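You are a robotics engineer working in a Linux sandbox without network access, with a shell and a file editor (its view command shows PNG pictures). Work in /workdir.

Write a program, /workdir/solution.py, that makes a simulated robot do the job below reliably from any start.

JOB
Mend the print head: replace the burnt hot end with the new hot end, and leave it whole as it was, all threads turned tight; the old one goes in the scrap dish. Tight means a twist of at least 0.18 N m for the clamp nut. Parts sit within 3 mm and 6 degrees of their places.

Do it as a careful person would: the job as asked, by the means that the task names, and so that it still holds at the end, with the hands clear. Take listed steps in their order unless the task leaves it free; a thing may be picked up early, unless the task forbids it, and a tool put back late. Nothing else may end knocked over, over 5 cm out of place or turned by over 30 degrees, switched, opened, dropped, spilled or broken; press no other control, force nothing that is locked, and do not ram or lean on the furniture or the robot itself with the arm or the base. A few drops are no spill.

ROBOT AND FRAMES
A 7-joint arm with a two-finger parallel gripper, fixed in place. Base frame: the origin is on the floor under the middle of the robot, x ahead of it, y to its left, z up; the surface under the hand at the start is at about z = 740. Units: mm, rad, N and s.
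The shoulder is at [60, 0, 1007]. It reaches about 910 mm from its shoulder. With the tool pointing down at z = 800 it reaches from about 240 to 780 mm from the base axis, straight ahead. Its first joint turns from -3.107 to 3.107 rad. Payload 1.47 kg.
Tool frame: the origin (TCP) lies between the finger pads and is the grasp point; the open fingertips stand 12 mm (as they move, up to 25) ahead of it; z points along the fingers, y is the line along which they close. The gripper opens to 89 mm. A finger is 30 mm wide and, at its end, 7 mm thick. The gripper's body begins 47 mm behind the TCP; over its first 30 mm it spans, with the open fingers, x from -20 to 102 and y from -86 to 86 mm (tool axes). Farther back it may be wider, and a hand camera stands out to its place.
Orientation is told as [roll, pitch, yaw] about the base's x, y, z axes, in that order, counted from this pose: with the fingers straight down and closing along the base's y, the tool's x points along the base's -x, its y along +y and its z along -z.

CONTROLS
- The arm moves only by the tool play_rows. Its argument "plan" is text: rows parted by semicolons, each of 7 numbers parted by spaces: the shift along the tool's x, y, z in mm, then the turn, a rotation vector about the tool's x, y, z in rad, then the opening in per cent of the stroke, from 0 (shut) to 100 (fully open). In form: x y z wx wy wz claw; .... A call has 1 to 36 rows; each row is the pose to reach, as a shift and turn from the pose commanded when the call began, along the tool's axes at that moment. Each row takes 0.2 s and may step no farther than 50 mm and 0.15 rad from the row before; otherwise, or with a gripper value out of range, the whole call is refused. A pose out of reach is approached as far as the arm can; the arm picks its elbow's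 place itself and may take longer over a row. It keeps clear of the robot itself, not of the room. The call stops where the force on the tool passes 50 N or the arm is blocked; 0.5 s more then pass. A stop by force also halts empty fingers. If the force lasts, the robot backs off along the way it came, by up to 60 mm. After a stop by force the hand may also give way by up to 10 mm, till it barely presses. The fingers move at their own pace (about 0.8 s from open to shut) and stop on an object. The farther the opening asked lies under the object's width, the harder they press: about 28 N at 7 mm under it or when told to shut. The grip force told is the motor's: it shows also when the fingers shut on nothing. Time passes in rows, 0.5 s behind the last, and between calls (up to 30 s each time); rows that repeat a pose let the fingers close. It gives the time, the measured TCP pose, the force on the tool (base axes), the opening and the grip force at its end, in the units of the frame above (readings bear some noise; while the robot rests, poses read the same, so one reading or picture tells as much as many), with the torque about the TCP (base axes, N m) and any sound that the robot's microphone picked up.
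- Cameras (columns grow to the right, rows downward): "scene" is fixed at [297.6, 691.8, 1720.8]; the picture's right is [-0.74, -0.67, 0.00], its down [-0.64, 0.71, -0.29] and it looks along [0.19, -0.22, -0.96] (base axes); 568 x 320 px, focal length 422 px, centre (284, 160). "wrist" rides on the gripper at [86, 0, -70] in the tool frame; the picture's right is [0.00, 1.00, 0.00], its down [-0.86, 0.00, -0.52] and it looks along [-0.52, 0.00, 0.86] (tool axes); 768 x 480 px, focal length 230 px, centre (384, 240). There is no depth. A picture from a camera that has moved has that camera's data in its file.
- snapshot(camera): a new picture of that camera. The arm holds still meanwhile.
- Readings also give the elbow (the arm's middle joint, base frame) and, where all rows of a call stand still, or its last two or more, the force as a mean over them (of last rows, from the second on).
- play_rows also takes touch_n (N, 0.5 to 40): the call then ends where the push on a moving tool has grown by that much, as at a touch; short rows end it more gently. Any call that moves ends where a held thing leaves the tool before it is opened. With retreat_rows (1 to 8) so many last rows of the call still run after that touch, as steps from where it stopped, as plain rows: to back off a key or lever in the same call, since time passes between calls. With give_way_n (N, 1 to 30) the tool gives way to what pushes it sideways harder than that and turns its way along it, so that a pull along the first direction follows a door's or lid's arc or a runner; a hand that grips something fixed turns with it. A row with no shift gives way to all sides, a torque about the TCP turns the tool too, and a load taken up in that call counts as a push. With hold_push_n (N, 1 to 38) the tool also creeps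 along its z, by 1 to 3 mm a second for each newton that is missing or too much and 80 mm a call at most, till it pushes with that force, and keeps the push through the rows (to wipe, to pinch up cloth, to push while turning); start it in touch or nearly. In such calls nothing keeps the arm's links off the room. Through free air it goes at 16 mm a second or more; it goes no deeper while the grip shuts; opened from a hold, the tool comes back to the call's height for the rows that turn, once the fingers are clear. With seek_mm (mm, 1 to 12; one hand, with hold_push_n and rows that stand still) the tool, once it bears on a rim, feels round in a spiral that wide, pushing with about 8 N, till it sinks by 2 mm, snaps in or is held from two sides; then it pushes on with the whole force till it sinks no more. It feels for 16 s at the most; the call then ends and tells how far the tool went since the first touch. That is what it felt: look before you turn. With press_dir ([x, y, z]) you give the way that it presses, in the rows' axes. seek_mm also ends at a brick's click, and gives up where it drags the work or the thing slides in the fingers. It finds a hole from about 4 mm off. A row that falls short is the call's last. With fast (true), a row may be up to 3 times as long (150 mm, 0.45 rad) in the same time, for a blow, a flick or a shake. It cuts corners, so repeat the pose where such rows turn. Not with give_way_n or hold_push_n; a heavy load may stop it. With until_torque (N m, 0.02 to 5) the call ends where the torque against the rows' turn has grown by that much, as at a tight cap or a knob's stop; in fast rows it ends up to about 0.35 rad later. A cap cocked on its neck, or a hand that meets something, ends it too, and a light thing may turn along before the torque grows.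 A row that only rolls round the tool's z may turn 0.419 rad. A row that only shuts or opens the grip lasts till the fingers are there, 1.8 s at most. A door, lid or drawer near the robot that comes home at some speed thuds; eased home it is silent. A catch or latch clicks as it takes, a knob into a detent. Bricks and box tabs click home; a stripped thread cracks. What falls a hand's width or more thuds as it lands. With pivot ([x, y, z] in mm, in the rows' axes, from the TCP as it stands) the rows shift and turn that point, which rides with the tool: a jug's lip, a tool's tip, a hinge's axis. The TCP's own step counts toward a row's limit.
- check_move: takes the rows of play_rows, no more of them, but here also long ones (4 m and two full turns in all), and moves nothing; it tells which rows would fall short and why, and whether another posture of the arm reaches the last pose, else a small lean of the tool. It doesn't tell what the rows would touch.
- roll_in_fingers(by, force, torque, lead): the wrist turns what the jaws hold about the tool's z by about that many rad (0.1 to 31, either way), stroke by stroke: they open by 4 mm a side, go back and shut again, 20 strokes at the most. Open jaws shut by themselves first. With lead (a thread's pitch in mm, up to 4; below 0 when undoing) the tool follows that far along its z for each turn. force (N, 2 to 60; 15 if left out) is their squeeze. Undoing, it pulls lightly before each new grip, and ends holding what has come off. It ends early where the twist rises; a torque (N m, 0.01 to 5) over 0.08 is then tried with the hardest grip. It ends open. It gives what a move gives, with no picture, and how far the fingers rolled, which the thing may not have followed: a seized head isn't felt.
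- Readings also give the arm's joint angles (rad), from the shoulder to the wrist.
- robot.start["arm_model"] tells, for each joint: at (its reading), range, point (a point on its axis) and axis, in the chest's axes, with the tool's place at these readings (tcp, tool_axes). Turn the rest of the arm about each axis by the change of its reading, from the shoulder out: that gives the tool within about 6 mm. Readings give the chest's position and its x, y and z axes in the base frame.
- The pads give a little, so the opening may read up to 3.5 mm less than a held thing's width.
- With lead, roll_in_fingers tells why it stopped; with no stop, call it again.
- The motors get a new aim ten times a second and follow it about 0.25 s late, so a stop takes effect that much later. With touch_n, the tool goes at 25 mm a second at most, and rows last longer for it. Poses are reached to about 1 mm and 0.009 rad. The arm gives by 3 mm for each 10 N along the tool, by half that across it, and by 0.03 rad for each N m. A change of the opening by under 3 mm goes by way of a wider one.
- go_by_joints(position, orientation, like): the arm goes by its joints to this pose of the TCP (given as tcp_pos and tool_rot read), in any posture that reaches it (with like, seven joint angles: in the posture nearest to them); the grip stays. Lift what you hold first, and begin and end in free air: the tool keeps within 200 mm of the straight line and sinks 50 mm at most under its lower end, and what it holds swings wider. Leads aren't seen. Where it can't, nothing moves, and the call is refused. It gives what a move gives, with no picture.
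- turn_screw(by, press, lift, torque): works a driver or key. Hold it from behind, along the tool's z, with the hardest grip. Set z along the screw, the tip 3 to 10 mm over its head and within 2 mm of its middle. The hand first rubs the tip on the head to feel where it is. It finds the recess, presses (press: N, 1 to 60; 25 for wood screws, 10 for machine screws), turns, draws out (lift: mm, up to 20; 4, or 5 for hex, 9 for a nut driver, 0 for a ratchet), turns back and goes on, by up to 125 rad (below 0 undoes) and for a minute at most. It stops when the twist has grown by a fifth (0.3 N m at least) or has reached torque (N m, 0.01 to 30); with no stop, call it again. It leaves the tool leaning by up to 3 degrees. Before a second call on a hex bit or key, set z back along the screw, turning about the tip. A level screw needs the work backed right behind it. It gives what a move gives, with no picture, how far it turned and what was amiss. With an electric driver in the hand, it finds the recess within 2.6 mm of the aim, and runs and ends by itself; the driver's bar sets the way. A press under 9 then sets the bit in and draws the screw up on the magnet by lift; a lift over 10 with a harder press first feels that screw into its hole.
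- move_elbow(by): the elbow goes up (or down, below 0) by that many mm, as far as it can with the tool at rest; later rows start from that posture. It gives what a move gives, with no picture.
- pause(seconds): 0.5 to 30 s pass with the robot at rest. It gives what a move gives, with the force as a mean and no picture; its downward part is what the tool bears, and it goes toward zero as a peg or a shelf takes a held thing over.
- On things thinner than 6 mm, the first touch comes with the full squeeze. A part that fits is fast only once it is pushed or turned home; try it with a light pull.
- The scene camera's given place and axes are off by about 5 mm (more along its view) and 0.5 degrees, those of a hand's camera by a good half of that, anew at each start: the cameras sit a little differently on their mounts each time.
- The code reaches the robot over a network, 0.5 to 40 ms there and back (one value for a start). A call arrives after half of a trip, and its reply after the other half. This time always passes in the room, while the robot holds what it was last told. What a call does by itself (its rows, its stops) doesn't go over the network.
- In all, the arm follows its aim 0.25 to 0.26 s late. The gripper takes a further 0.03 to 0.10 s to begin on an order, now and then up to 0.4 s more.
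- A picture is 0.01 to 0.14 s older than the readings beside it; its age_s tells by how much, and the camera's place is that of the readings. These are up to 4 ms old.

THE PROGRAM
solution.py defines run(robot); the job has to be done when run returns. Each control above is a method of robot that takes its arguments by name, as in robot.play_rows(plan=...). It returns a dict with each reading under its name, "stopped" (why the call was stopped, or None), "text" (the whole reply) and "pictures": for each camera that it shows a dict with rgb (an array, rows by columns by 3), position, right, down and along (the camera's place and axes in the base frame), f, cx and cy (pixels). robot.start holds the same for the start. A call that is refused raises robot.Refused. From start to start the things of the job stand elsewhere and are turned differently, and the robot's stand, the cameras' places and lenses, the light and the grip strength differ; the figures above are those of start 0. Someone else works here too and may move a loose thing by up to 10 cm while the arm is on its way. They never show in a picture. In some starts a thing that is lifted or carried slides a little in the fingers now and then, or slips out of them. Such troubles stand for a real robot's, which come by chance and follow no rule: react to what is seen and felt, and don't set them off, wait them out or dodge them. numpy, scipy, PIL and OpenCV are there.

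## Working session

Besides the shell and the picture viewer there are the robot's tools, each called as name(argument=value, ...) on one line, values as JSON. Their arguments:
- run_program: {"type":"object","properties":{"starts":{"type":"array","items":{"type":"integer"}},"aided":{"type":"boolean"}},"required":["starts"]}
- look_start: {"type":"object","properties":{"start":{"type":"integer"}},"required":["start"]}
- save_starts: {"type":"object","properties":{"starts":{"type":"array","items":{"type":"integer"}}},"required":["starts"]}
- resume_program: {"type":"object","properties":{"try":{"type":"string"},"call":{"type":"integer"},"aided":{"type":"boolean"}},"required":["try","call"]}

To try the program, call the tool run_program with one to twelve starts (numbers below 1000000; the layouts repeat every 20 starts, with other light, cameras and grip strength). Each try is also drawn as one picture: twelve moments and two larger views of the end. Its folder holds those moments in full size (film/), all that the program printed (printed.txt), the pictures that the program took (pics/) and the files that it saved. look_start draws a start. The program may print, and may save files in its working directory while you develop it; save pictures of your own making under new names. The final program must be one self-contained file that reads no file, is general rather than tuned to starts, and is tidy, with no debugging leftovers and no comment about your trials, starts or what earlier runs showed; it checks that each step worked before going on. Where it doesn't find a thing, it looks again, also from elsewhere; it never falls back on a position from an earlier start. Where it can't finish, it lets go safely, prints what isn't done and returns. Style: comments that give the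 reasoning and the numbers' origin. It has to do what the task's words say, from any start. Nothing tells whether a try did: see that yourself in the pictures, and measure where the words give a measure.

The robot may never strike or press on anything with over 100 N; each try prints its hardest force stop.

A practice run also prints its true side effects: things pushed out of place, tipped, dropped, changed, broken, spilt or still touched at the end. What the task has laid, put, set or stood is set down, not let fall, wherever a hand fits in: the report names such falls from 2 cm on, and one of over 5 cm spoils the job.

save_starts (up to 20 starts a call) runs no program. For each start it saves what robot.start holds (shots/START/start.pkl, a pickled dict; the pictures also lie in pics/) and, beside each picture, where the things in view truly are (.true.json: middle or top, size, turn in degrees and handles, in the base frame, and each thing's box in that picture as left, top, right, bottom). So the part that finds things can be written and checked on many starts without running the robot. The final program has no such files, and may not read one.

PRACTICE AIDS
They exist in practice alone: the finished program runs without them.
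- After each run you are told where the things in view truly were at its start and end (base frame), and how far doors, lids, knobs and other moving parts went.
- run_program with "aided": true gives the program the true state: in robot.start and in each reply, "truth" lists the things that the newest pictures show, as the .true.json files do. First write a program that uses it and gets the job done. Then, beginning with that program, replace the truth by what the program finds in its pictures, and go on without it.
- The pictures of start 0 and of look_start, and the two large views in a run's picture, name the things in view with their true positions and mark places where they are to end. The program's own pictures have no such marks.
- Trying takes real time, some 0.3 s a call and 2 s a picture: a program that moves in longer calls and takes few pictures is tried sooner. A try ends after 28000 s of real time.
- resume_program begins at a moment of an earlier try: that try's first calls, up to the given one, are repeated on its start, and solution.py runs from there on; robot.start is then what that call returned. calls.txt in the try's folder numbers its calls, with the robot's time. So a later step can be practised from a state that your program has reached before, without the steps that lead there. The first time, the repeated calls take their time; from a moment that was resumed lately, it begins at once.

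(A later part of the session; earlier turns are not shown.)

```bash
cd /workdir && cat src/a_head.py src/b_models.py src/c_parts.py
```

```text
"""Swap the hot end of a print head.

The leaflet's order of assembly is hot end, clamp bar, two nuts, fan, cowl. The
program takes these off in reverse, lays them on free table, puts the burnt hot
end into the scrap dish and builds the head up again round the new one.

Every part is measured in the hand camera by fitting the edges of a small solid
model. Lengths are mm, angles rad, poses 4 x 4 matrices in the base frame.
"""
import contextlib
import itertools
import math
import re
from collections import namedtuple

import cv2
import numpy as np
from scipy import ndimage
from scipy.spatial.transform import Rotation

# ------------------------------------------------------------------ geometry

UP = np.array([0.0, 0.0, 1.0])
TOOL_DOWN = np.diag([-1.0, 1.0, -1.0])  # the tool's axes at roll = pitch = yaw = 0


def wrap(angle, period=2 * math.pi):
    return (angle + period / 2) % period - period / 2


def frame(position=(0, 0, 0), rotation=np.eye(3)):
    pose = np.eye(4)
    pose[:3, :3], pose[:3, 3] = rotation, position
    return pose


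def flat(x=0.0, y=0.0, z=0.0, yaw=0.0):
    """The pose of a thing that lies level."""
    c, s = math.cos(yaw), math.sin(yaw)
    return frame((x, y, z), [[c, -s, 0], [s, c, 0], [0, 0, 1]])


def nudge(delta):
    """A shift and a rotation vector as a pose."""
    return frame(delta[:3], Rotation.from_rotvec(delta[3:]).as_matrix())


def turning(a, b):
    """The least turn that takes the direction a to b, as a pose."""
    axis = np.cross(a, b)
    sine = np.linalg.norm(axis)
    return nudge([0, 0, 0, *axis * math.atan2(sine, np.dot(a, b)) / max(sine, 1e-9)])


def about(point, motion):
    """The motion, done about this point instead of the origin."""
    return frame(point) @ motion @ inverse(frame(point))


def inverse(pose):
    return frame(-pose[:3, :3].T @ pose[:3, 3], pose[:3, :3].T)


def apply(pose, points):
    return np.asarray(points, float) @ pose[:3, :3].T + pose[:3, 3]


def yaw_of(pose):
    return math.atan2(pose[1, 0], pose[0, 0])


def tilt_of(pose):
    return math.acos(min(1.0, abs(pose[2, 2])))


def raised(pose, by):
    return flat(z=by) @ pose


def laid(pose, z):
    """The pose, laid level at that height."""
    return flat(*pose[:2, 3], z, yaw_of(pose))


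def turn_between(a, b):
    return Rotation.from_matrix(a[:3, :3] @ b[:3, :3].T).magnitude()


def gap(a, b):
    """The level distance between two poses."""
    return float(np.linalg.norm(a[:2, 3] - b[:2, 3]))


# -------------------------------------------------------------------- models

def share(weights):
    """A colour measure that is a share of the brightness, so that shade leaves it alone."""
    return lambda rgb: rgb @ np.array(weights, np.float32) / (rgb.sum(-1) + 30)


def lightness(rgb):
    return 0.25 * np.log(rgb.sum(-1) + 60)


# Each tone is higher on its paint than on the beige table and the grey metal.
TONES = {
    'teal': share([-1, 0.5, 0.5]),
    'purple': share([0, -1, 1]),
    'red': share([1, -1, 0]),
    'blue': share([-1, 0, 1]),
    'yellow': share([0.5, 0.5, -1]),
    'light': lightness,
    'white': lambda rgb: lightness(np.maximum(rgb, 90)),  # blind to shades of black
    'dark': lambda rgb: -lightness(rgb),
    'slot': lambda rgb: -lightness(rgb) - TONES['teal'](rgb),
    'steel': lambda rgb: (1.5 * TONES['blue'](rgb) + 0.5 * lightness(rgb)  # bluer than the table, but no paint
                          - 3 * np.maximum(TONES['purple'](rgb) - 0.02, 0)
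                          - 3 * np.maximum(TONES['teal'](rgb) - 0.04, 0)),
}


class Prism:
    """A convex outline (anticlockwise) drawn up from z0 to z1, with points along its edges.

    A solid prism hides what is behind it and shows its silhouette. A mark (a
    hole, a label) shows only the rim of its near end. Polished metal is both:
    it is solid, but only its faces that look up stand out.
    """

    def __init__(self, outline, z0, z1, tone, mark=False, solid=None, step=2.0):
        self.outline, self.top, self.tone, self.mark = np.array(outline, float), z1, tone, mark
        self.solid = not mark if solid is None else solid
        a = np.c_[np.array(outline, float), np.zeros(len(outline))]
        side = np.roll(a, -1, 0) - a
        length = np.linalg.norm(side, axis=1)
        along = side / length[:, None]
        out = np.cross(along, UP)
        self.normals = np.vstack([out, UP, -UP])
        self.offsets = np.r_[(out * a).sum(1), z1, -z0]
        self.corners = np.vstack([a + z0 * UP, a + z1 * UP])

        def spread(span):
            # Long edges keep 1 mm from their ends, where corners are rounded.
            n = max(1, round(span / step))
            inset = 1.0 if span > 6 else 0.0
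            return inset + (np.arange(n) + 0.5) / n * (span - 2 * inset)

        rows = []  # point, direction, and the normals of the two faces that meet there
        for i in range(len(a)):
            for s in spread(length[i]):
                rows.append((a[i] + s * along[i] + z1 * UP, along[i], UP, out[i]))
                rows.append((a[i] + s * along[i] + z0 * UP, along[i], -UP, out[i]))
            if not mark:
                rows += [(a[i] + (z0 + s) * UP, UP, out[i - 1], out[i]) for s in spread(z1 - z0)]
        self.points, self.along, self.face_a, self.face_b = np.array(rows).transpose(1, 0, 2)

    def edges(self, eye, up):
        """Points, directions and outward directions of the edges seen from eye."""
        a, b = (((eye - self.points) * face).sum(1) > 0 for face in (self.face_a, self.face_b))
        if not self.mark:
            rim, out = a != b, self.face_a + self.face_b
        elif self.solid:
            a, b = a & (self.face_a @ up > 0.45), b & (self.face_b @ up > 0.45)
            rim, out = a != b, np.where(a[:, None], self.face_b, self.face_a)
        else:  # at a grazing angle a mark's two rims run together
            sight = eye - self.points
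            rim, out = (sight * self.face_a).sum(1) > 0.45 * np.linalg.norm(sight, axis=1), self.face_b
        return self.points[rim], self.along[rim], out[rim]

    def hides(self, points, eye, skin=0.4):
        """Which points have this prism, less a skin, between them and the eye."""
        depth = points @ self.normals.T - self.offsets + skin
        rate = (eye - points) @ self.normals.T
        cross = -depth / np.where(np.abs(rate) < 1e-9, 1e-9, rate)
        enter = np.where(rate < 0, cross, 0).max(1)
        leave = np.where(rate >= 0, cross, 1).min(1)
        return np.maximum(enter, 0) < np.minimum(leave, 1)


def oblong(x0, x1, y0, y1):
    return [(x0, y0), (x1, y0), (x1, y1), (x0, y1)]


def centred(length, width):
    return oblong(-length / 2, length / 2, -width / 2, width / 2)


def circle(radius, x=0.0, y=0.0, n=20):
    r = radius / math.cos(math.pi / n)  # the sides' middles lie on the circle
    return [(x + r * math.cos(2 * math.pi * k / n), y + r * math.sin(2 * math.pi * k / n))
            for k in range(n)]

# The things of the job, measured in close pictures. Each frame has its origin
# in the middle of the thing's foot; the first prism is the one that is gripped.
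# Sizes are those of the visible edges, which rounded corners put a little inside.
STUD_X = 44.0
STAND = [
    Prism(oblong(-71.5, 71.5, -35.5, 45.5), 12, 17.5, 'dark', step=3),  # the carriage plate
    Prism([(0, -57), (10.8, -40.2), (-10.8, -40.2)], 12, 12, 'yellow', mark=True),  # warning sign
    Prism(centred(168.5, 118.4), 0, 12, 'steel', mark=True, solid=True, step=5),  # base
    *[Prism(circle(7.9, x), 18, 31.5, 'light', mark=True, solid=True) for x in (-STUD_X, STUD_X)],  # posts
    *[Prism(circle(3, x, n=6), 32, 51, None) for x in (-STUD_X, STUD_X)],  # studs
    *[Prism(circle(2, x, n=4), 18, 27, None) for x in (-8, 8)]]  # the hot end's pins
COWL = [Prism(centred(126.5, 55.2), 0, 41.9, 'teal', step=3)]
BAR = [Prism(centred(115.6, 45.6), 0, 8, 'purple'),
       *[Prism(circle(1.6, x, y, n=4), 8, 16, None) for x in (-16, 16) for y in (-16, 16)]]  # the fan's pins
FAN = [Prism(centred(39.8, 39.8), 0, 10, 'dark'), Prism(circle(8.1), 10, 10, 'white', mark=True)]  # with label
NUT = [Prism(circle(12.9, n=36), 4.8, 14, 'steel', mark=True, solid=True),  # wheel, bore, boss
       Prism(circle(3.3, n=14), 0, 14, 'dark', mark=True), Prism(circle(7.6, n=12), 0, 4.8, None)]
# Too faint to measure by, the grille and the boss's gleam still tell which way up their parts lie.
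GRILLE = [Prism(oblong(-19, 19, y - 1.7, y + 1.7), 42, 42, 'slot', mark=True, step=5)
          for y in (-10.9, -3.6, 3.6, 10.9)]
BOSS = [Prism(circle(7.6, n=20), 0, 4.8, 'steel', mark=True, solid=True)]


def hot_end(block_tone):
    """Heat sink, its two holes, heater block, and the tube that runs through it all."""
    return [Prism(centred(29.2, 33.6), 0, 14, 'red'),
            *[Prism(circle(2.3, x, n=10), 0, 14, 'dark', mark=True) for x in (-8, 8)],
            Prism(oblong(-10.4, 10.4, -42.3, -27.5), 2, 12.5, block_tone),
            Prism(oblong(-3, 3, -49.5, 29.5), 4, 10, None)]


NEW_HOT_END, BURNT_HOT_END = hot_end('blue'), hot_end('dark')
DISH = [Prism(centred(122, 82), 0, 28, 'red', solid=False, step=4),  # outline, floor, walls
        Prism(centred(118, 78), 0, 4, None),
        *[Prism(oblong(x - 1.5, x + 1.5, -39, 39), 0, 28, None) for x in (-58.5, 58.5)],
        *[Prism(oblong(-59, 59, y - 1.5, y + 1.5), 0, 28, None) for y in (-38.5, 38.5)]]
# How the stand looks from afar with the cowl on it, and with the clamp bar on top.
HEAD = [Prism(centred(126.5, 55.2), 18, 59.9, 'teal', step=3), *STAND[:3]]
OPEN_HEAD = [Prism(centred(115.6, 45.6), 32, 40, 'purple', step=3), *STAND[:3]]
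```

```bash
cd /workdir && cat src/d_vision.py src/e_hand.py
```

```text
# -------------------------------------------------------------------- vision

def finger_reach(opening):
    """How far the fingertips stand ahead of the TCP: they swing on 55 mm links, 12 mm open, 25 at most."""
    return math.sqrt(54.8 ** 2 - (opening / 2 - 9.5) ** 2) - 29.7


def finger_blocks(opening):
    """Both fingers and their links in the tool frame, a little oversize, as things that hide."""
    tip, inner = finger_reach(opening), opening / 2 - 1.2
    blocks = []
    for outer, z0, z1 in ((10, tip - 40, tip + 1.5), (16, tip - 70, tip - 20), (34, tip - 90, tip - 42)):
        for y0, y1 in ((inner, inner + outer), (-inner - outer, -inner)):
            blocks.append(Prism(oblong(-18, 18, y0, y1), z0, z1, None, step=100))
    return blocks


def lattice(xs, ys, zs):
    return np.stack(np.meshgrid(xs, ys, zs), -1).reshape(-1, 3).astype(float)


# Behind the gripper's body the wrist is a tube, which begins with a flange of 114, 88 behind the TCP.
WRIST = np.array([(x, y, z) for x, y in circle(56, n=12) for z in range(-88, -320, -25)])


def hand_points(width, opening):
    """Points on the hand's outside, in the tool frame, while the fingers close from the opening to the width."""
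    ys = np.arange(width / 2 + 1.5, opening / 2 + 32, 2.5)
    finger = np.vstack([lattice(np.arange(-16, 17, 4), ys, 0), lattice([-16, 16], ys, [-10, -20])])
    # A finger is 7 thick at its tip, 15 from 20 mm back, and its link 33 from 42 back.
    finger[:, 2] += (finger_reach(width) - 20 * (finger[:, 1] > opening / 2 + 8)
                     - 22 * (finger[:, 1] > opening / 2 + 15))
    body = lattice(np.linspace(-23, 105, 12), np.linspace(-86, 86, 15), -45)  # as described, and a little more
    return np.vstack([finger, finger * [1, -1, 1], body, WRIST])


class View:
    """A picture and its camera. `mount` corrects the told camera pose, in the camera's own axes."""

    def __init__(self, picture, mount=np.eye(4), tool=None, opening=None):
        self.rgb = np.asarray(picture['rgb'], np.float32)
        self.told = frame(picture['position'], Rotation.from_matrix(
            np.array([picture['right'], picture['down'], picture['along']]).T).as_matrix())
        self.pose = self.told @ mount
        self.f = picture['f']
        self.centre = np.array([picture['cx'], picture['cy']]) - 0.5  # as array indices
        self.tool = tool
        self.fingers = [] if tool is None else [(finger_blocks(opening), tool)]
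        # The gripper's body fills the lowest eighth of the hand camera's picture.
        self.last_row = len(self.rgb) - 3 if tool is None else 0.87 * len(self.rgb)

    def project(self, points, pose=None):
        p = apply(inverse(self.pose if pose is None else pose), points)
        return self.centre + self.f * p[..., :2] / np.maximum(p[..., 2:], 1.0)

    def on_level(self, pixels, z):
        """Where the rays through these pixels meet the level z."""
        xy = (np.asarray(pixels, float) - self.centre) / self.f
        rays = np.concatenate([xy, np.ones_like(xy[..., :1])], -1) @ self.pose[:3, :3].T
        return self.pose[:3, 3] + rays * (z - self.pose[2, 3]) / np.minimum(rays[..., 2:], -1e-3)

    def sees(self, points, others=()):
        """Which points are in the picture and hidden by neither the fingers nor the other things."""
        px = self.project(points)
        seen = ((px > 2).all(1) & (px[:, 0] < self.rgb.shape[1] - 3) & (px[:, 1] < self.last_row))
        for model, pose in [*self.fingers, *others]:
            back = inverse(pose)
            local, eye = apply(back, points), apply(back, self.pose[:3, 3])
            for prism in model:
                if prism.solid:
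                    seen &= ~prism.hides(local, eye)
        return seen

    def on_outline(self, points, things):
        """Which of these points in the picture lie within two pixels of the outline of one of the things."""
        lines = np.zeros(self.rgb.shape[:2], np.uint8)
        for corners in (apply(pose, prism.corners) for model, pose in things for prism in model if prism.tone):
            cv2.polylines(lines, [cv2.convexHull(self.project(corners).round().astype(np.int32))], True, 1, 3)
        columns, rows = self.project(points).round().astype(int).T
        return lines[rows, columns] > 0

    def colours(self, pixels):
        px = pixels.astype(np.float32)
        return cv2.remap(self.rgb, px[..., 0], px[..., 1], cv2.INTER_CUBIC,
                         borderMode=cv2.BORDER_REPLICATE).clip(0, 255)


def match_edges(view, model, pose, reach, others=()):
    """Search across each visible model edge, `reach` pixels either way, for a step of its tone.

    Returns the model points, the picture's outward normals there, where along
    those the edges lie, and how far that is from the model (nan: none found).
    """
    eye = apply(inverse(pose), view.pose[:3, 3])
    steps = np.arange(-2 * reach - 4, 2 * reach + 5) * 0.5
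    found = [(np.zeros((0, 3)), np.zeros((0, 2)), np.zeros(0), np.zeros(0))]
    for prism in model:
        if prism.tone is None:
            continue
        points, along, out = prism.edges(eye, pose[2, :3])
        seen = view.sees(apply(pose, points), [(model, pose), *others])
        if not seen.any():
            continue
        points, along, out = points[seen], along[seen], out[seen]
        px = view.project(apply(pose, points))
        tangent = view.project(apply(pose, points + 0.1 * along)) - px
        tangent /= np.linalg.norm(tangent, axis=1, keepdims=True) + 1e-9
        normal = tangent[:, ::-1] * [1, -1]
        normal *= np.sign(((view.project(apply(pose, points + 0.1 * out)) - px) * normal).sum(1))[:, None]
        line = px[:, None] + steps[:, None] * normal[:, None]
        rgb = sum(view.colours(line + side * tangent[:, None]) for side in (-0.7, 0, 0.7)) / 3
        # The tone picks the edge; the plain colour slope places it, as blur doesn't shift that.
        slope = np.linalg.norm(rgb[:, 2:] - rgb[:, :-2], axis=2)
        before, peak, after = slope[:, 2:-4], slope[:, 3:-3], slope[:, 4:-2]
        tone = TONES[prism.tone](rgb)
        drop = tone[:, 1:-7] - tone[:, 7:-1]
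        at = steps[4:-4]
        score = np.where((peak >= before) & (peak >= after) & (peak > 5) & (drop > 0.03),
                         np.minimum(drop, 0.25) * np.exp(-0.5 * (at / reach) ** 2), 0)
        rows, best = np.arange(len(px)), score.argmax(1)
        b, p, a = before[rows, best], peak[rows, best], after[rows, best]
        offset = at[best] + 0.25 * (a - b) / np.maximum(2 * p - a - b, 1e-6)
        offset[score[rows, best] <= 0] = np.nan
        found.append((points, normal, (px * normal).sum(1) + offset, offset))
    return [np.concatenate(column) for column in zip(*found)]


def agreement(views, model, pose, others=(), within=1.0, lenders=()):
    """The share of the visible model edges that the pictures show within a pixel, and their number.

    Edges that may as well be those of the `lenders` are left out.
    """
    offset = np.zeros(0)
    for view in views:
        points, _, _, offsets = match_edges(view, model, pose, 2, others)
        offset = np.r_[offset, offsets[~view.on_outline(apply(pose, points), lenders)]]
    return float((np.abs(offset) < within).sum() / max(len(offset), 1)), len(offset)


# Spreads of x, y, z and the three turns in a fit, along level axes; 0 holds a value fixed.
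ON_TABLE = (30, 30, 0, 0, 0, 1)
ANY_WAY = (30, 30, 30, 0.3, 0.3, 1)
# "Off by about 2.5 mm and 0.3 degrees", says the robot's description of the hand camera.
MOUNT_SPREAD = (3, 3, 3, 0.006, 0.006, 0.006)


def fit(views, model, pose, spread=ON_TABLE, reaches=(8, 5, 3, 2, 2), others=(), calibrate=False):
    """Move a model till its edges lie on those in the views; with calibrate, the camera mount too."""
    spread = np.r_[spread, MOUNT_SPREAD if calibrate else np.zeros(6)].astype(float)
    free = np.flatnonzero(spread)
    probe = np.tile([0.01, 0.01, 0.01, 1e-4, 1e-4, 1e-4], 2)
    x, level = np.zeros(12), laid(pose, pose[2, 3])

    def moved(x):
        return level @ nudge(x[:6]) @ inverse(level) @ pose

    for reach in reaches:
        if calibrate:
            for view in views:
                view.pose = view.told @ nudge(x[6:])
        matches = []
        for view in views:
            points, normal, target, _ = match_edges(view, model, moved(x), reach, others)
            ok = np.isfinite(target)
            matches.append((view, points[ok], normal[ok], target[ok]))

        def misses(x):
            body, mount = moved(x), nudge(x[6:])
            return np.concatenate([
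                (view.project(apply(body, points), view.told @ mount if calibrate else None)
                 * normal).sum(1) - target for view, points, normal, target in matches])

        miss = misses(x)
        if len(miss) < 6:
            break
        slopes = np.stack([(misses(x + probe[i] * np.eye(12)[i]) - miss) / probe[i] for i in free], 1)
        step = np.zeros(len(free))
        for width in np.geomspace(reach, max(0.5, reach / 5), 6):
            # Cauchy weights drop stray edges; neighbours err alike, so each counts as one pixel of noise.
            weight = 1 / (1 + ((miss + slopes @ step) / width) ** 2) ** 2
            step = -np.linalg.solve(slopes.T @ (slopes * weight[:, None]) + np.diag(spread[free] ** -2),
                                    slopes.T @ (weight * miss) + x[free] / spread[free] ** 2)
        x[free] += step
    if calibrate:
        for view in views:
            view.pose = view.told @ nudge(x[6:])
    return moved(x)


CELL = 4  # mm to a cell of the table's map


def level_grid(centre, half, cell, z):
    """Points on the level z round a centre, as rows (y) by columns (x)."""
    ticks = np.arange(-half, half + cell / 2, cell)
    x, y = np.meshgrid(centre[0] + ticks, centre[1] + ticks)
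    return np.stack([x, y, np.full_like(x, z)], -1)


def from_above(view, grid, others=()):
    """The picture's colours at a grid's points, and which of the points are seen."""
    coarse = grid[::3, ::3]
    seen = view.sees(coarse.reshape(-1, 3), others).reshape(coarse.shape[:2])
    seen = seen.repeat(3, 0).repeat(3, 1)[:grid.shape[0], :grid.shape[1]]
    return view.colours(view.project(grid)), ndimage.binary_erosion(seen, iterations=2)


def candidates(views, model, z, centre, half, period, others=(), count=5, support=None):
    """Likely level poses of a model with its foot at z: where its patches stand out in their tones.

    With a relief as support, only where that comes up to the foot.
    """
    size = max(np.ptp(prism.outline, axis=0).max() for prism in model if prism.tone)
    cell = max(1.5, size / 50, half / 200)
    grid = level_grid(centre, half, cell, z + model[0].top)
    rgb, shown = map(np.array, zip(*(from_above(view, grid, others) for view in views)))
    seen = shown.any(0)
    if not seen.any():
        return []
    tones = {}
    for name in {prism.tone for prism in model if prism.tone}:
        # In the mean of several views, only what lies at this very level stays sharp.
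        tone = (TONES[name](rgb) * shown).sum(0) / np.maximum(shown.sum(0), 1)
        tones[name] = np.where(seen, tone, np.median(tone[seen])).astype(np.float32)
    n = int((max(np.abs(prism.outline).max() for prism in model if prism.tone) * 1.3 + 10) / cell)
    yaws = np.arange(0, period, 0.2) if period else [0.0]
    scores = np.zeros((len(yaws), *seen.shape), np.float32)
    for score, yaw in zip(scores, yaws):
        for prism in model:
            if prism.tone is None or np.ptp(prism.outline, axis=0).max() < 4 * cell:
                continue
            inside = np.zeros((2 * n + 1, 2 * n + 1), np.uint8)
            corners = prism.outline @ flat(yaw=yaw)[:2, :2].T / cell + n
            cv2.fillConvexPoly(inside, np.round(corners * 16).astype(np.int32), 1, shift=4)
            band = ndimage.binary_dilation(inside, iterations=max(2, round(size / 8 / cell))) & (inside == 0)
            kernel = (inside / inside.sum() - band / band.sum()).astype(np.float32)
            # The root makes all the patches count, so that one garish patch alone can't win.
            score += np.sqrt(np.maximum(cv2.filter2D(tones[prism.tone], -1, kernel), 0))
    if support:
        seen &= support.clearance(grid[..., None, :]) < model[0].top + 6
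    best = np.where(seen, scores.max(0), 0)
    poses = []
    while len(poses) < count and best.max() > 0:
        row, column = np.unravel_index(best.argmax(), best.shape)
        poses.append(flat(*grid[row, column, :2], z, yaws[scores[:, row, column].argmax()]))
        best[np.linalg.norm(grid - grid[row, column], axis=-1) < size / 2] = 0
    return poses


def bare_table(view, grid, seeds, others):
    """Which grid points the view shows as bare table, and which it sees at all.

    Shade and glare change the table's colour gradually, while things and the
    table's own rim have sharp edges: so it is the smooth region round the seeds.
    """
    rgb = cv2.GaussianBlur(view.rgb, (0, 0), 1.2)
    log = np.log(rgb + 40)
    slope = np.hypot(*np.gradient(log, axis=(0, 1))).max(-1)
    painted = np.max([TONES[name](rgb) - least for name, least in
                      (('teal', 0.03), ('purple', 0.03), ('red', 0.2), ('blue', 0.03))], 0) > 0
    rough = ndimage.binary_dilation((slope > 0.028) | painted | (rgb.max(-1) < 45))
    px = view.project(grid).astype(np.float32)
    seen = from_above(view, grid, others)[1]
    smooth = seen & (cv2.remap(rough.astype(np.float32), px[..., 0], px[..., 1], cv2.INTER_LINEAR) < 0.1)
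    # Narrow necks are cut, lest the region leak through a weak stretch of an edge.
    labels, _ = ndimage.label(ndimage.binary_opening(smooth, iterations=4))
    votes = np.bincount(labels[seeds], minlength=2)
    votes[0] = 0
    return np.isin(labels, np.flatnonzero(votes > 0.3 * votes.max())), seen


class Relief:
    """How high things stand over a map's grid, on a 1 mm raster, each made wider by a margin."""

    def __init__(self, things, grid, margin, floor=0.0):
        self.origin = grid[0, 0, :2]
        ground = (grid[..., 2] + floor).astype(np.float32).repeat(CELL, 0).repeat(CELL, 1)
        heights = np.zeros_like(ground)
        solids = [apply(pose, prism.corners) for model, pose in things for prism in model if prism.solid]
        for corners in sorted(solids, key=lambda corners: corners[:, 2].max()):
            cv2.fillConvexPoly(heights, cv2.convexHull(self.cells(corners)), corners[:, 2].max())
        self.heights = ndimage.maximum_filter(np.maximum(heights, ground), 2 * margin + 1)

    def cells(self, points):
        return np.round(points[..., :2] - self.origin).astype(np.int32)

    def clearance(self, points):
        """The least height over the relief of a set of points, or of each of several sets."""
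        cells = self.cells(points).clip(0, len(self.heights) - 1)
        return (points[..., 2] - self.heights[cells[..., 1], cells[..., 0]]).min(-1)

# --------------------------------------------------------------------- motion

FULL_OPEN = 88.9  # the gripper's opening at 100 per cent
GIVE = np.array([0.15, 0.15, 0.3])  # mm that the arm gives for each newton
WRIST_SWING = 2.8  # the last joint ends at 3.05 either way
MOST_LEAN = 1.24  # beyond that the wrist meets the table before the fingers do


class Stuck(Exception):
    """The job can't go on."""


class Mishap(Exception):
    """A step went wrong, but may be begun again once its part and the `lost` things are found."""

    def __init__(self, text, *lost):
        super().__init__(text)
        self.lost = lost


def tool_pose(position, yaw):
    """The tool with its fingers straight down."""
    return frame(position, flat(yaw=yaw)[:3, :3] @ TOOL_DOWN)


def yaw_and_lean(pose):
    """A tool's attitude as a yaw and, after that, a rotation vector about a level axis."""
    turn = Rotation.from_matrix(pose[:3, :3] @ TOOL_DOWN)
    yaw = wrap(2 * math.atan2(*turn.as_quat()[2:]))
    return yaw, (Rotation.from_euler('z', -yaw) * turn).as_rotvec()


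class Hand:
    """Moves the tool to poses in the base frame.

    Rows count from the commanded pose, which is never told. It is kept here as
    `aim`, since each reading scatters round it by about half a millimetre.
    """

    def __init__(self, robot):
        self.robot = robot
        self.mount = np.eye(4)
        self.heard, self.jammed = '', False
        self.resync(robot.start)
        self.asked = self.opening
        arm = robot.start['arm_model']
        shoulder, elbow, wrist = np.array(arm['point'], float)[[1, 3, 5]]
        self.shoulder = robot.start['chest position'] + shoulder @ np.array(robot.start['chest axes'])
        self.arm_length = np.linalg.norm(elbow - shoulder) + np.linalg.norm(wrist - elbow)
        to_tcp = np.array(arm['tool_axes']) @ (arm['tcp'] - wrist)
        self.wrist_aside, self.wrist_behind = math.hypot(*to_tcp[:2]), to_tcp[2]

    def azimuth(self, pose):
        return math.atan2(pose[1, 3] - self.shoulder[1], pose[0, 3] - self.shoulder[0])

    def wrist_angle(self, pose):
        """The last joint's angle at this tool pose, with the elbow up."""
        return wrap(self.azimuth(pose) - yaw_and_lean(pose)[0] - math.pi)

    def upright(self, position, wrist_angle):
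        return tool_pose(position, self.azimuth(frame(position)) - math.pi - wrist_angle)

    def slack(self, pose, shifts=0.0):
        """How many mm short of full stretch the arm is at this tool pose, or at each of some shifts from it."""
        x, y, z = ((pose[:3, 3] + shifts - self.shoulder) @ pose[:3, :3]).T
        return self.arm_length - np.hypot(np.hypot(x, y) - self.wrist_aside, z - self.wrist_behind)

    def reaches(self, pose, shifts=0.0):
        """Whether the tool can work at this pose over the table, and rise from there.

        A steep lean goes sideways, or outwards on a stretched arm. Elsewhere the tool would pass
        the forearm's line, where the wrist flips and its housing comes down on the table.
        """
        lean = math.acos(np.clip(-pose[2, 2], -1, 1))
        out, side = pose[:2, 2] @ flat(yaw=self.azimuth(pose))[:2, :2]
        radius = np.linalg.norm(pose[:2, 3] - self.wrist_behind * pose[:2, 2] - self.shoulder[:2])  # the wrist's
        sound = ((lean < 0.6 or abs(side) > 1.3 * abs(out) or 0 < out < 0.78 and radius > 560)
                 and lean < MOST_LEAN and radius > 190 + 80 * lean
                 and abs(self.wrist_angle(pose)) + 0.7 * lean < WRIST_SWING)  # a lean adds to the wrist's turn
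        return sound & (np.minimum(self.slack(pose, shifts), self.slack(pose, shifts + 40 * UP)) > 8)

    def pulled_in(self, pose):
        """The pose, brought towards the robot as far as the arm needs."""
        azimuth = self.azimuth(pose)
        for _ in range(300):
            if self.slack(pose) > 6:
                break
            pose = flat(-2 * math.cos(azimuth), -2 * math.sin(azimuth)) @ pose
        return pose

    def read(self, reply):
        self.reply = reply
        self.pose = frame(reply['tcp_pos'],
                          Rotation.from_euler('xyz', reply['tool_rot']).as_matrix() @ TOOL_DOWN)
        self.opening = reply['opening']
        self.force = np.array(reply.get('mean force', reply['contact_force']), float)
        self.wrist = reply['joint angles'][-1]
        self.heard += str(reply.get('heard', ''))
        return reply

    def resync(self, reply):
        """After a call that steers by itself: the aim is the reading plus what the arm gives under load."""
        self.read(reply)
        self.aim, self.doubt = self.pose.copy(), 1.0
        if np.linalg.norm(self.force) > 2:
            self.aim[:3, 3] -= self.force * GIVE
        return reply

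    def play(self, poses, opening=None, **options):
        """One play_rows call through these poses, with one opening for all or one for each."""
        openings = np.broadcast_to(self.asked if opening is None else opening, len(poses))
        self.asked = float(openings[-1])
        rows, last = [], np.zeros(3)
        for pose, width in zip(poses, openings):
            step = inverse(self.aim) @ pose
            turn = Rotation.from_matrix(step[:3, :3]).as_rotvec()
            if np.linalg.norm(turn - last) > math.pi:  # count on past half a turn
                turn *= 1 - 2 * math.pi / np.linalg.norm(turn)
            last = turn
            rows.append([*step[:3, 3], *turn, min(100.0, 100 * width / FULL_OPEN)])
        reply = self.robot.play_rows(
            plan='; '.join(' '.join(f'{v:.4f}' for v in row) for row in rows), **options)
        self.read(reply)
        if 'out of reach' in reply['text']:  # the rows after that one were not played
            self.jammed = 'at its end' in reply['text']
            self.resync(reply)
            raise Mishap('the arm fell short of a pose')
        if 'hold_push_n' in options:
            return self.resync(reply)
        end, way = poses[-1].copy(), poses[-1][:3, 3] - self.aim[:3, 3]
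        if reply['stopped'] and 'touch_n' in options and way.any():
            # After a touch the aim lies on the rows' line, as far along as the tool got.
            end[:3, 3] += way * ((self.pose[:3, 3] - end[:3, 3]) @ way) / (way @ way)
        off = self.pose[:3, 3] - end[:3, 3]
        turn = Rotation.from_matrix(self.pose[:3, :3] @ end[:3, :3].T).as_rotvec()
        # Slow moves end within about 0.6 mm of their aim, long quick ones up to 5 mm off.
        quick = 'touch_n' not in options and np.linalg.norm(way) > 40
        if (np.linalg.norm(off - self.force * GIVE) > (10 if quick else 5) or np.linalg.norm(turn) > 0.04
                or reply['stopped'] and 'touch_n' not in options):
            return self.resync(reply)
        self.aim = end
        if np.linalg.norm(self.force) < 2 and np.linalg.norm(way) > 2 and not reply['stopped']:
            # A running mean of free arrivals. `doubt` is the aim's variance over a slow arrival's;
            # it grows with the way, since rows follow the tool's not quite known axes.
            self.doubt += 0.02 + (way @ way) / 250 ** 2
            gain = self.doubt / (self.doubt + (8 if quick else 1))
            self.doubt *= 1 - gain
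            self.aim[:3, 3] += gain * off
            self.aim[:3, :3] = Rotation.from_rotvec(0.3 * turn).as_matrix() @ self.aim[:3, :3]
        return reply

    def line(self, start, end, step):
        """Poses from start to end, at most step mm and 0.14 rad apart, turning the way the wrist allows."""
        (yaw, lean), (end_yaw, end_lean) = yaw_and_lean(start), yaw_and_lean(end)
        turn = wrap(end_yaw - yaw)
        wrist = (self.wrist + wrap(self.wrist_angle(start) - self.wrist)
                 + wrap(self.azimuth(end) - self.azimuth(start)) - turn)
        if abs(turn) > 0.1:
            turn += wrist - wrap(wrist)
        shift = end[:3, 3] - start[:3, 3]
        n = max(1, math.ceil(np.linalg.norm(shift) / step),
                math.ceil(math.hypot(turn, np.linalg.norm(end_lean - lean)) / 0.14))
        return [frame(start[:3, 3] + shift * s, flat(yaw=yaw + turn * s)[:3, :3]
                      @ Rotation.from_rotvec(lean + (end_lean - lean) * s).as_matrix() @ TOOL_DOWN)
                for s in np.arange(1, n + 1) / n]

    def route(self, start, end, step):
        """Like a line, but the tool travels upright and leans only on the spot, which keeps the arm's posture."""
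        stops = [tool_pose(pose[:3, 3], yaw_and_lean(pose)[0]) for pose in (start, end) if tilt_of(pose) > 0.1]
        if gap(start, end) < 60 and turn_between(start, end) < 0.2:
            stops = []
        stops = [start, *stops, end]
        return [self.pulled_in(pose) for a, b in zip(stops, stops[1:]) for pose in self.line(a, b, step)]

    def follow(self, poses, opening=None, **options):
        """Play any number of poses, 20 to a call: that is less than half a turn."""
        openings = np.broadcast_to(self.asked if opening is None else opening, len(poses))
        for first in range(0, len(poses), 20):
            reply = self.play(poses[first:first + 20], openings[first:first + 20], **options)
            if reply['stopped']:
                break
        return reply

    def go(self, target, step=20.0, **options):
        # The arm trails its aim: after long steps it needs a row of rest to arrive.
        return self.follow(self.line(self.aim, target, step) + [target] * (step > 8), **options)

    def fly(self, target, level, opening=None):
        """Rise to the level, then cross to above the target; the fingers move only on the way across."""
        level = max(level, self.aim[2, 3], target[2, 3])
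        up, over = (self.pulled_in(raised(pose, level - pose[2, 3])) for pose in (self.aim, target))
        rise = self.line(self.aim, up, 25) if level > self.aim[2, 3] + 2 else []
        across = self.route(up, over, 40) + [over] * 2
        return self.follow(rise + across, [self.asked] * len(rise)
                           + [self.asked if opening is None else opening] * len(across))

    def flipped(self):
        """Whether the wrist has gone over to its other side, or a joint has run into its end."""
        forearm, bend = self.reply['joint angles'][4:6]
        return self.jammed or abs(wrap(forearm)) > 2.3 or bend < 0 and tilt_of(self.pose) > 0.9

    def contorted(self):
        """Whether the arm has left its upright plane, though the tool points down."""
        _, _, upper_arm, _, forearm, _, _ = self.reply['joint angles']
        return tilt_of(self.pose) < 0.05 and max(abs(wrap(upper_arm)), abs(wrap(forearm))) > 0.7

    def elbow_up(self, level):
        """Rise to the level and take the plain posture, in which wrist_angle and slack hold true."""
        azimuth = self.azimuth(self.pose)
        # 450 out, the swing of a move by joints stays well clear of the leaflets.
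        high = self.upright(apply(flat(*self.shoulder[:2], level, azimuth), [450, 0, 0]), -math.pi / 2)
        if self.pose[2, 3] < level - 50:
            with contextlib.suppress(Mishap):  # a jammed arm rises as far as it can
                self.go(self.pulled_in(raised(self.aim, level - 50 - self.pose[2, 3])), 30)
        self.jammed = False
        self.resync(self.robot.go_by_joints(
            position=high[:3, 3].tolist(), orientation=[0.0, 0.0, yaw_and_lean(high)[0]],
            like=[azimuth, 0.2, 0.0, 1.5, 0.0, 1.3, -math.pi / 2]))

    def grip(self, opening):
        return self.play([self.aim], opening)

    def look(self):
        picture = self.robot.snapshot(camera='wrist')['pictures']['wrist']
        return View(picture, self.mount, self.pose, self.opening)
```

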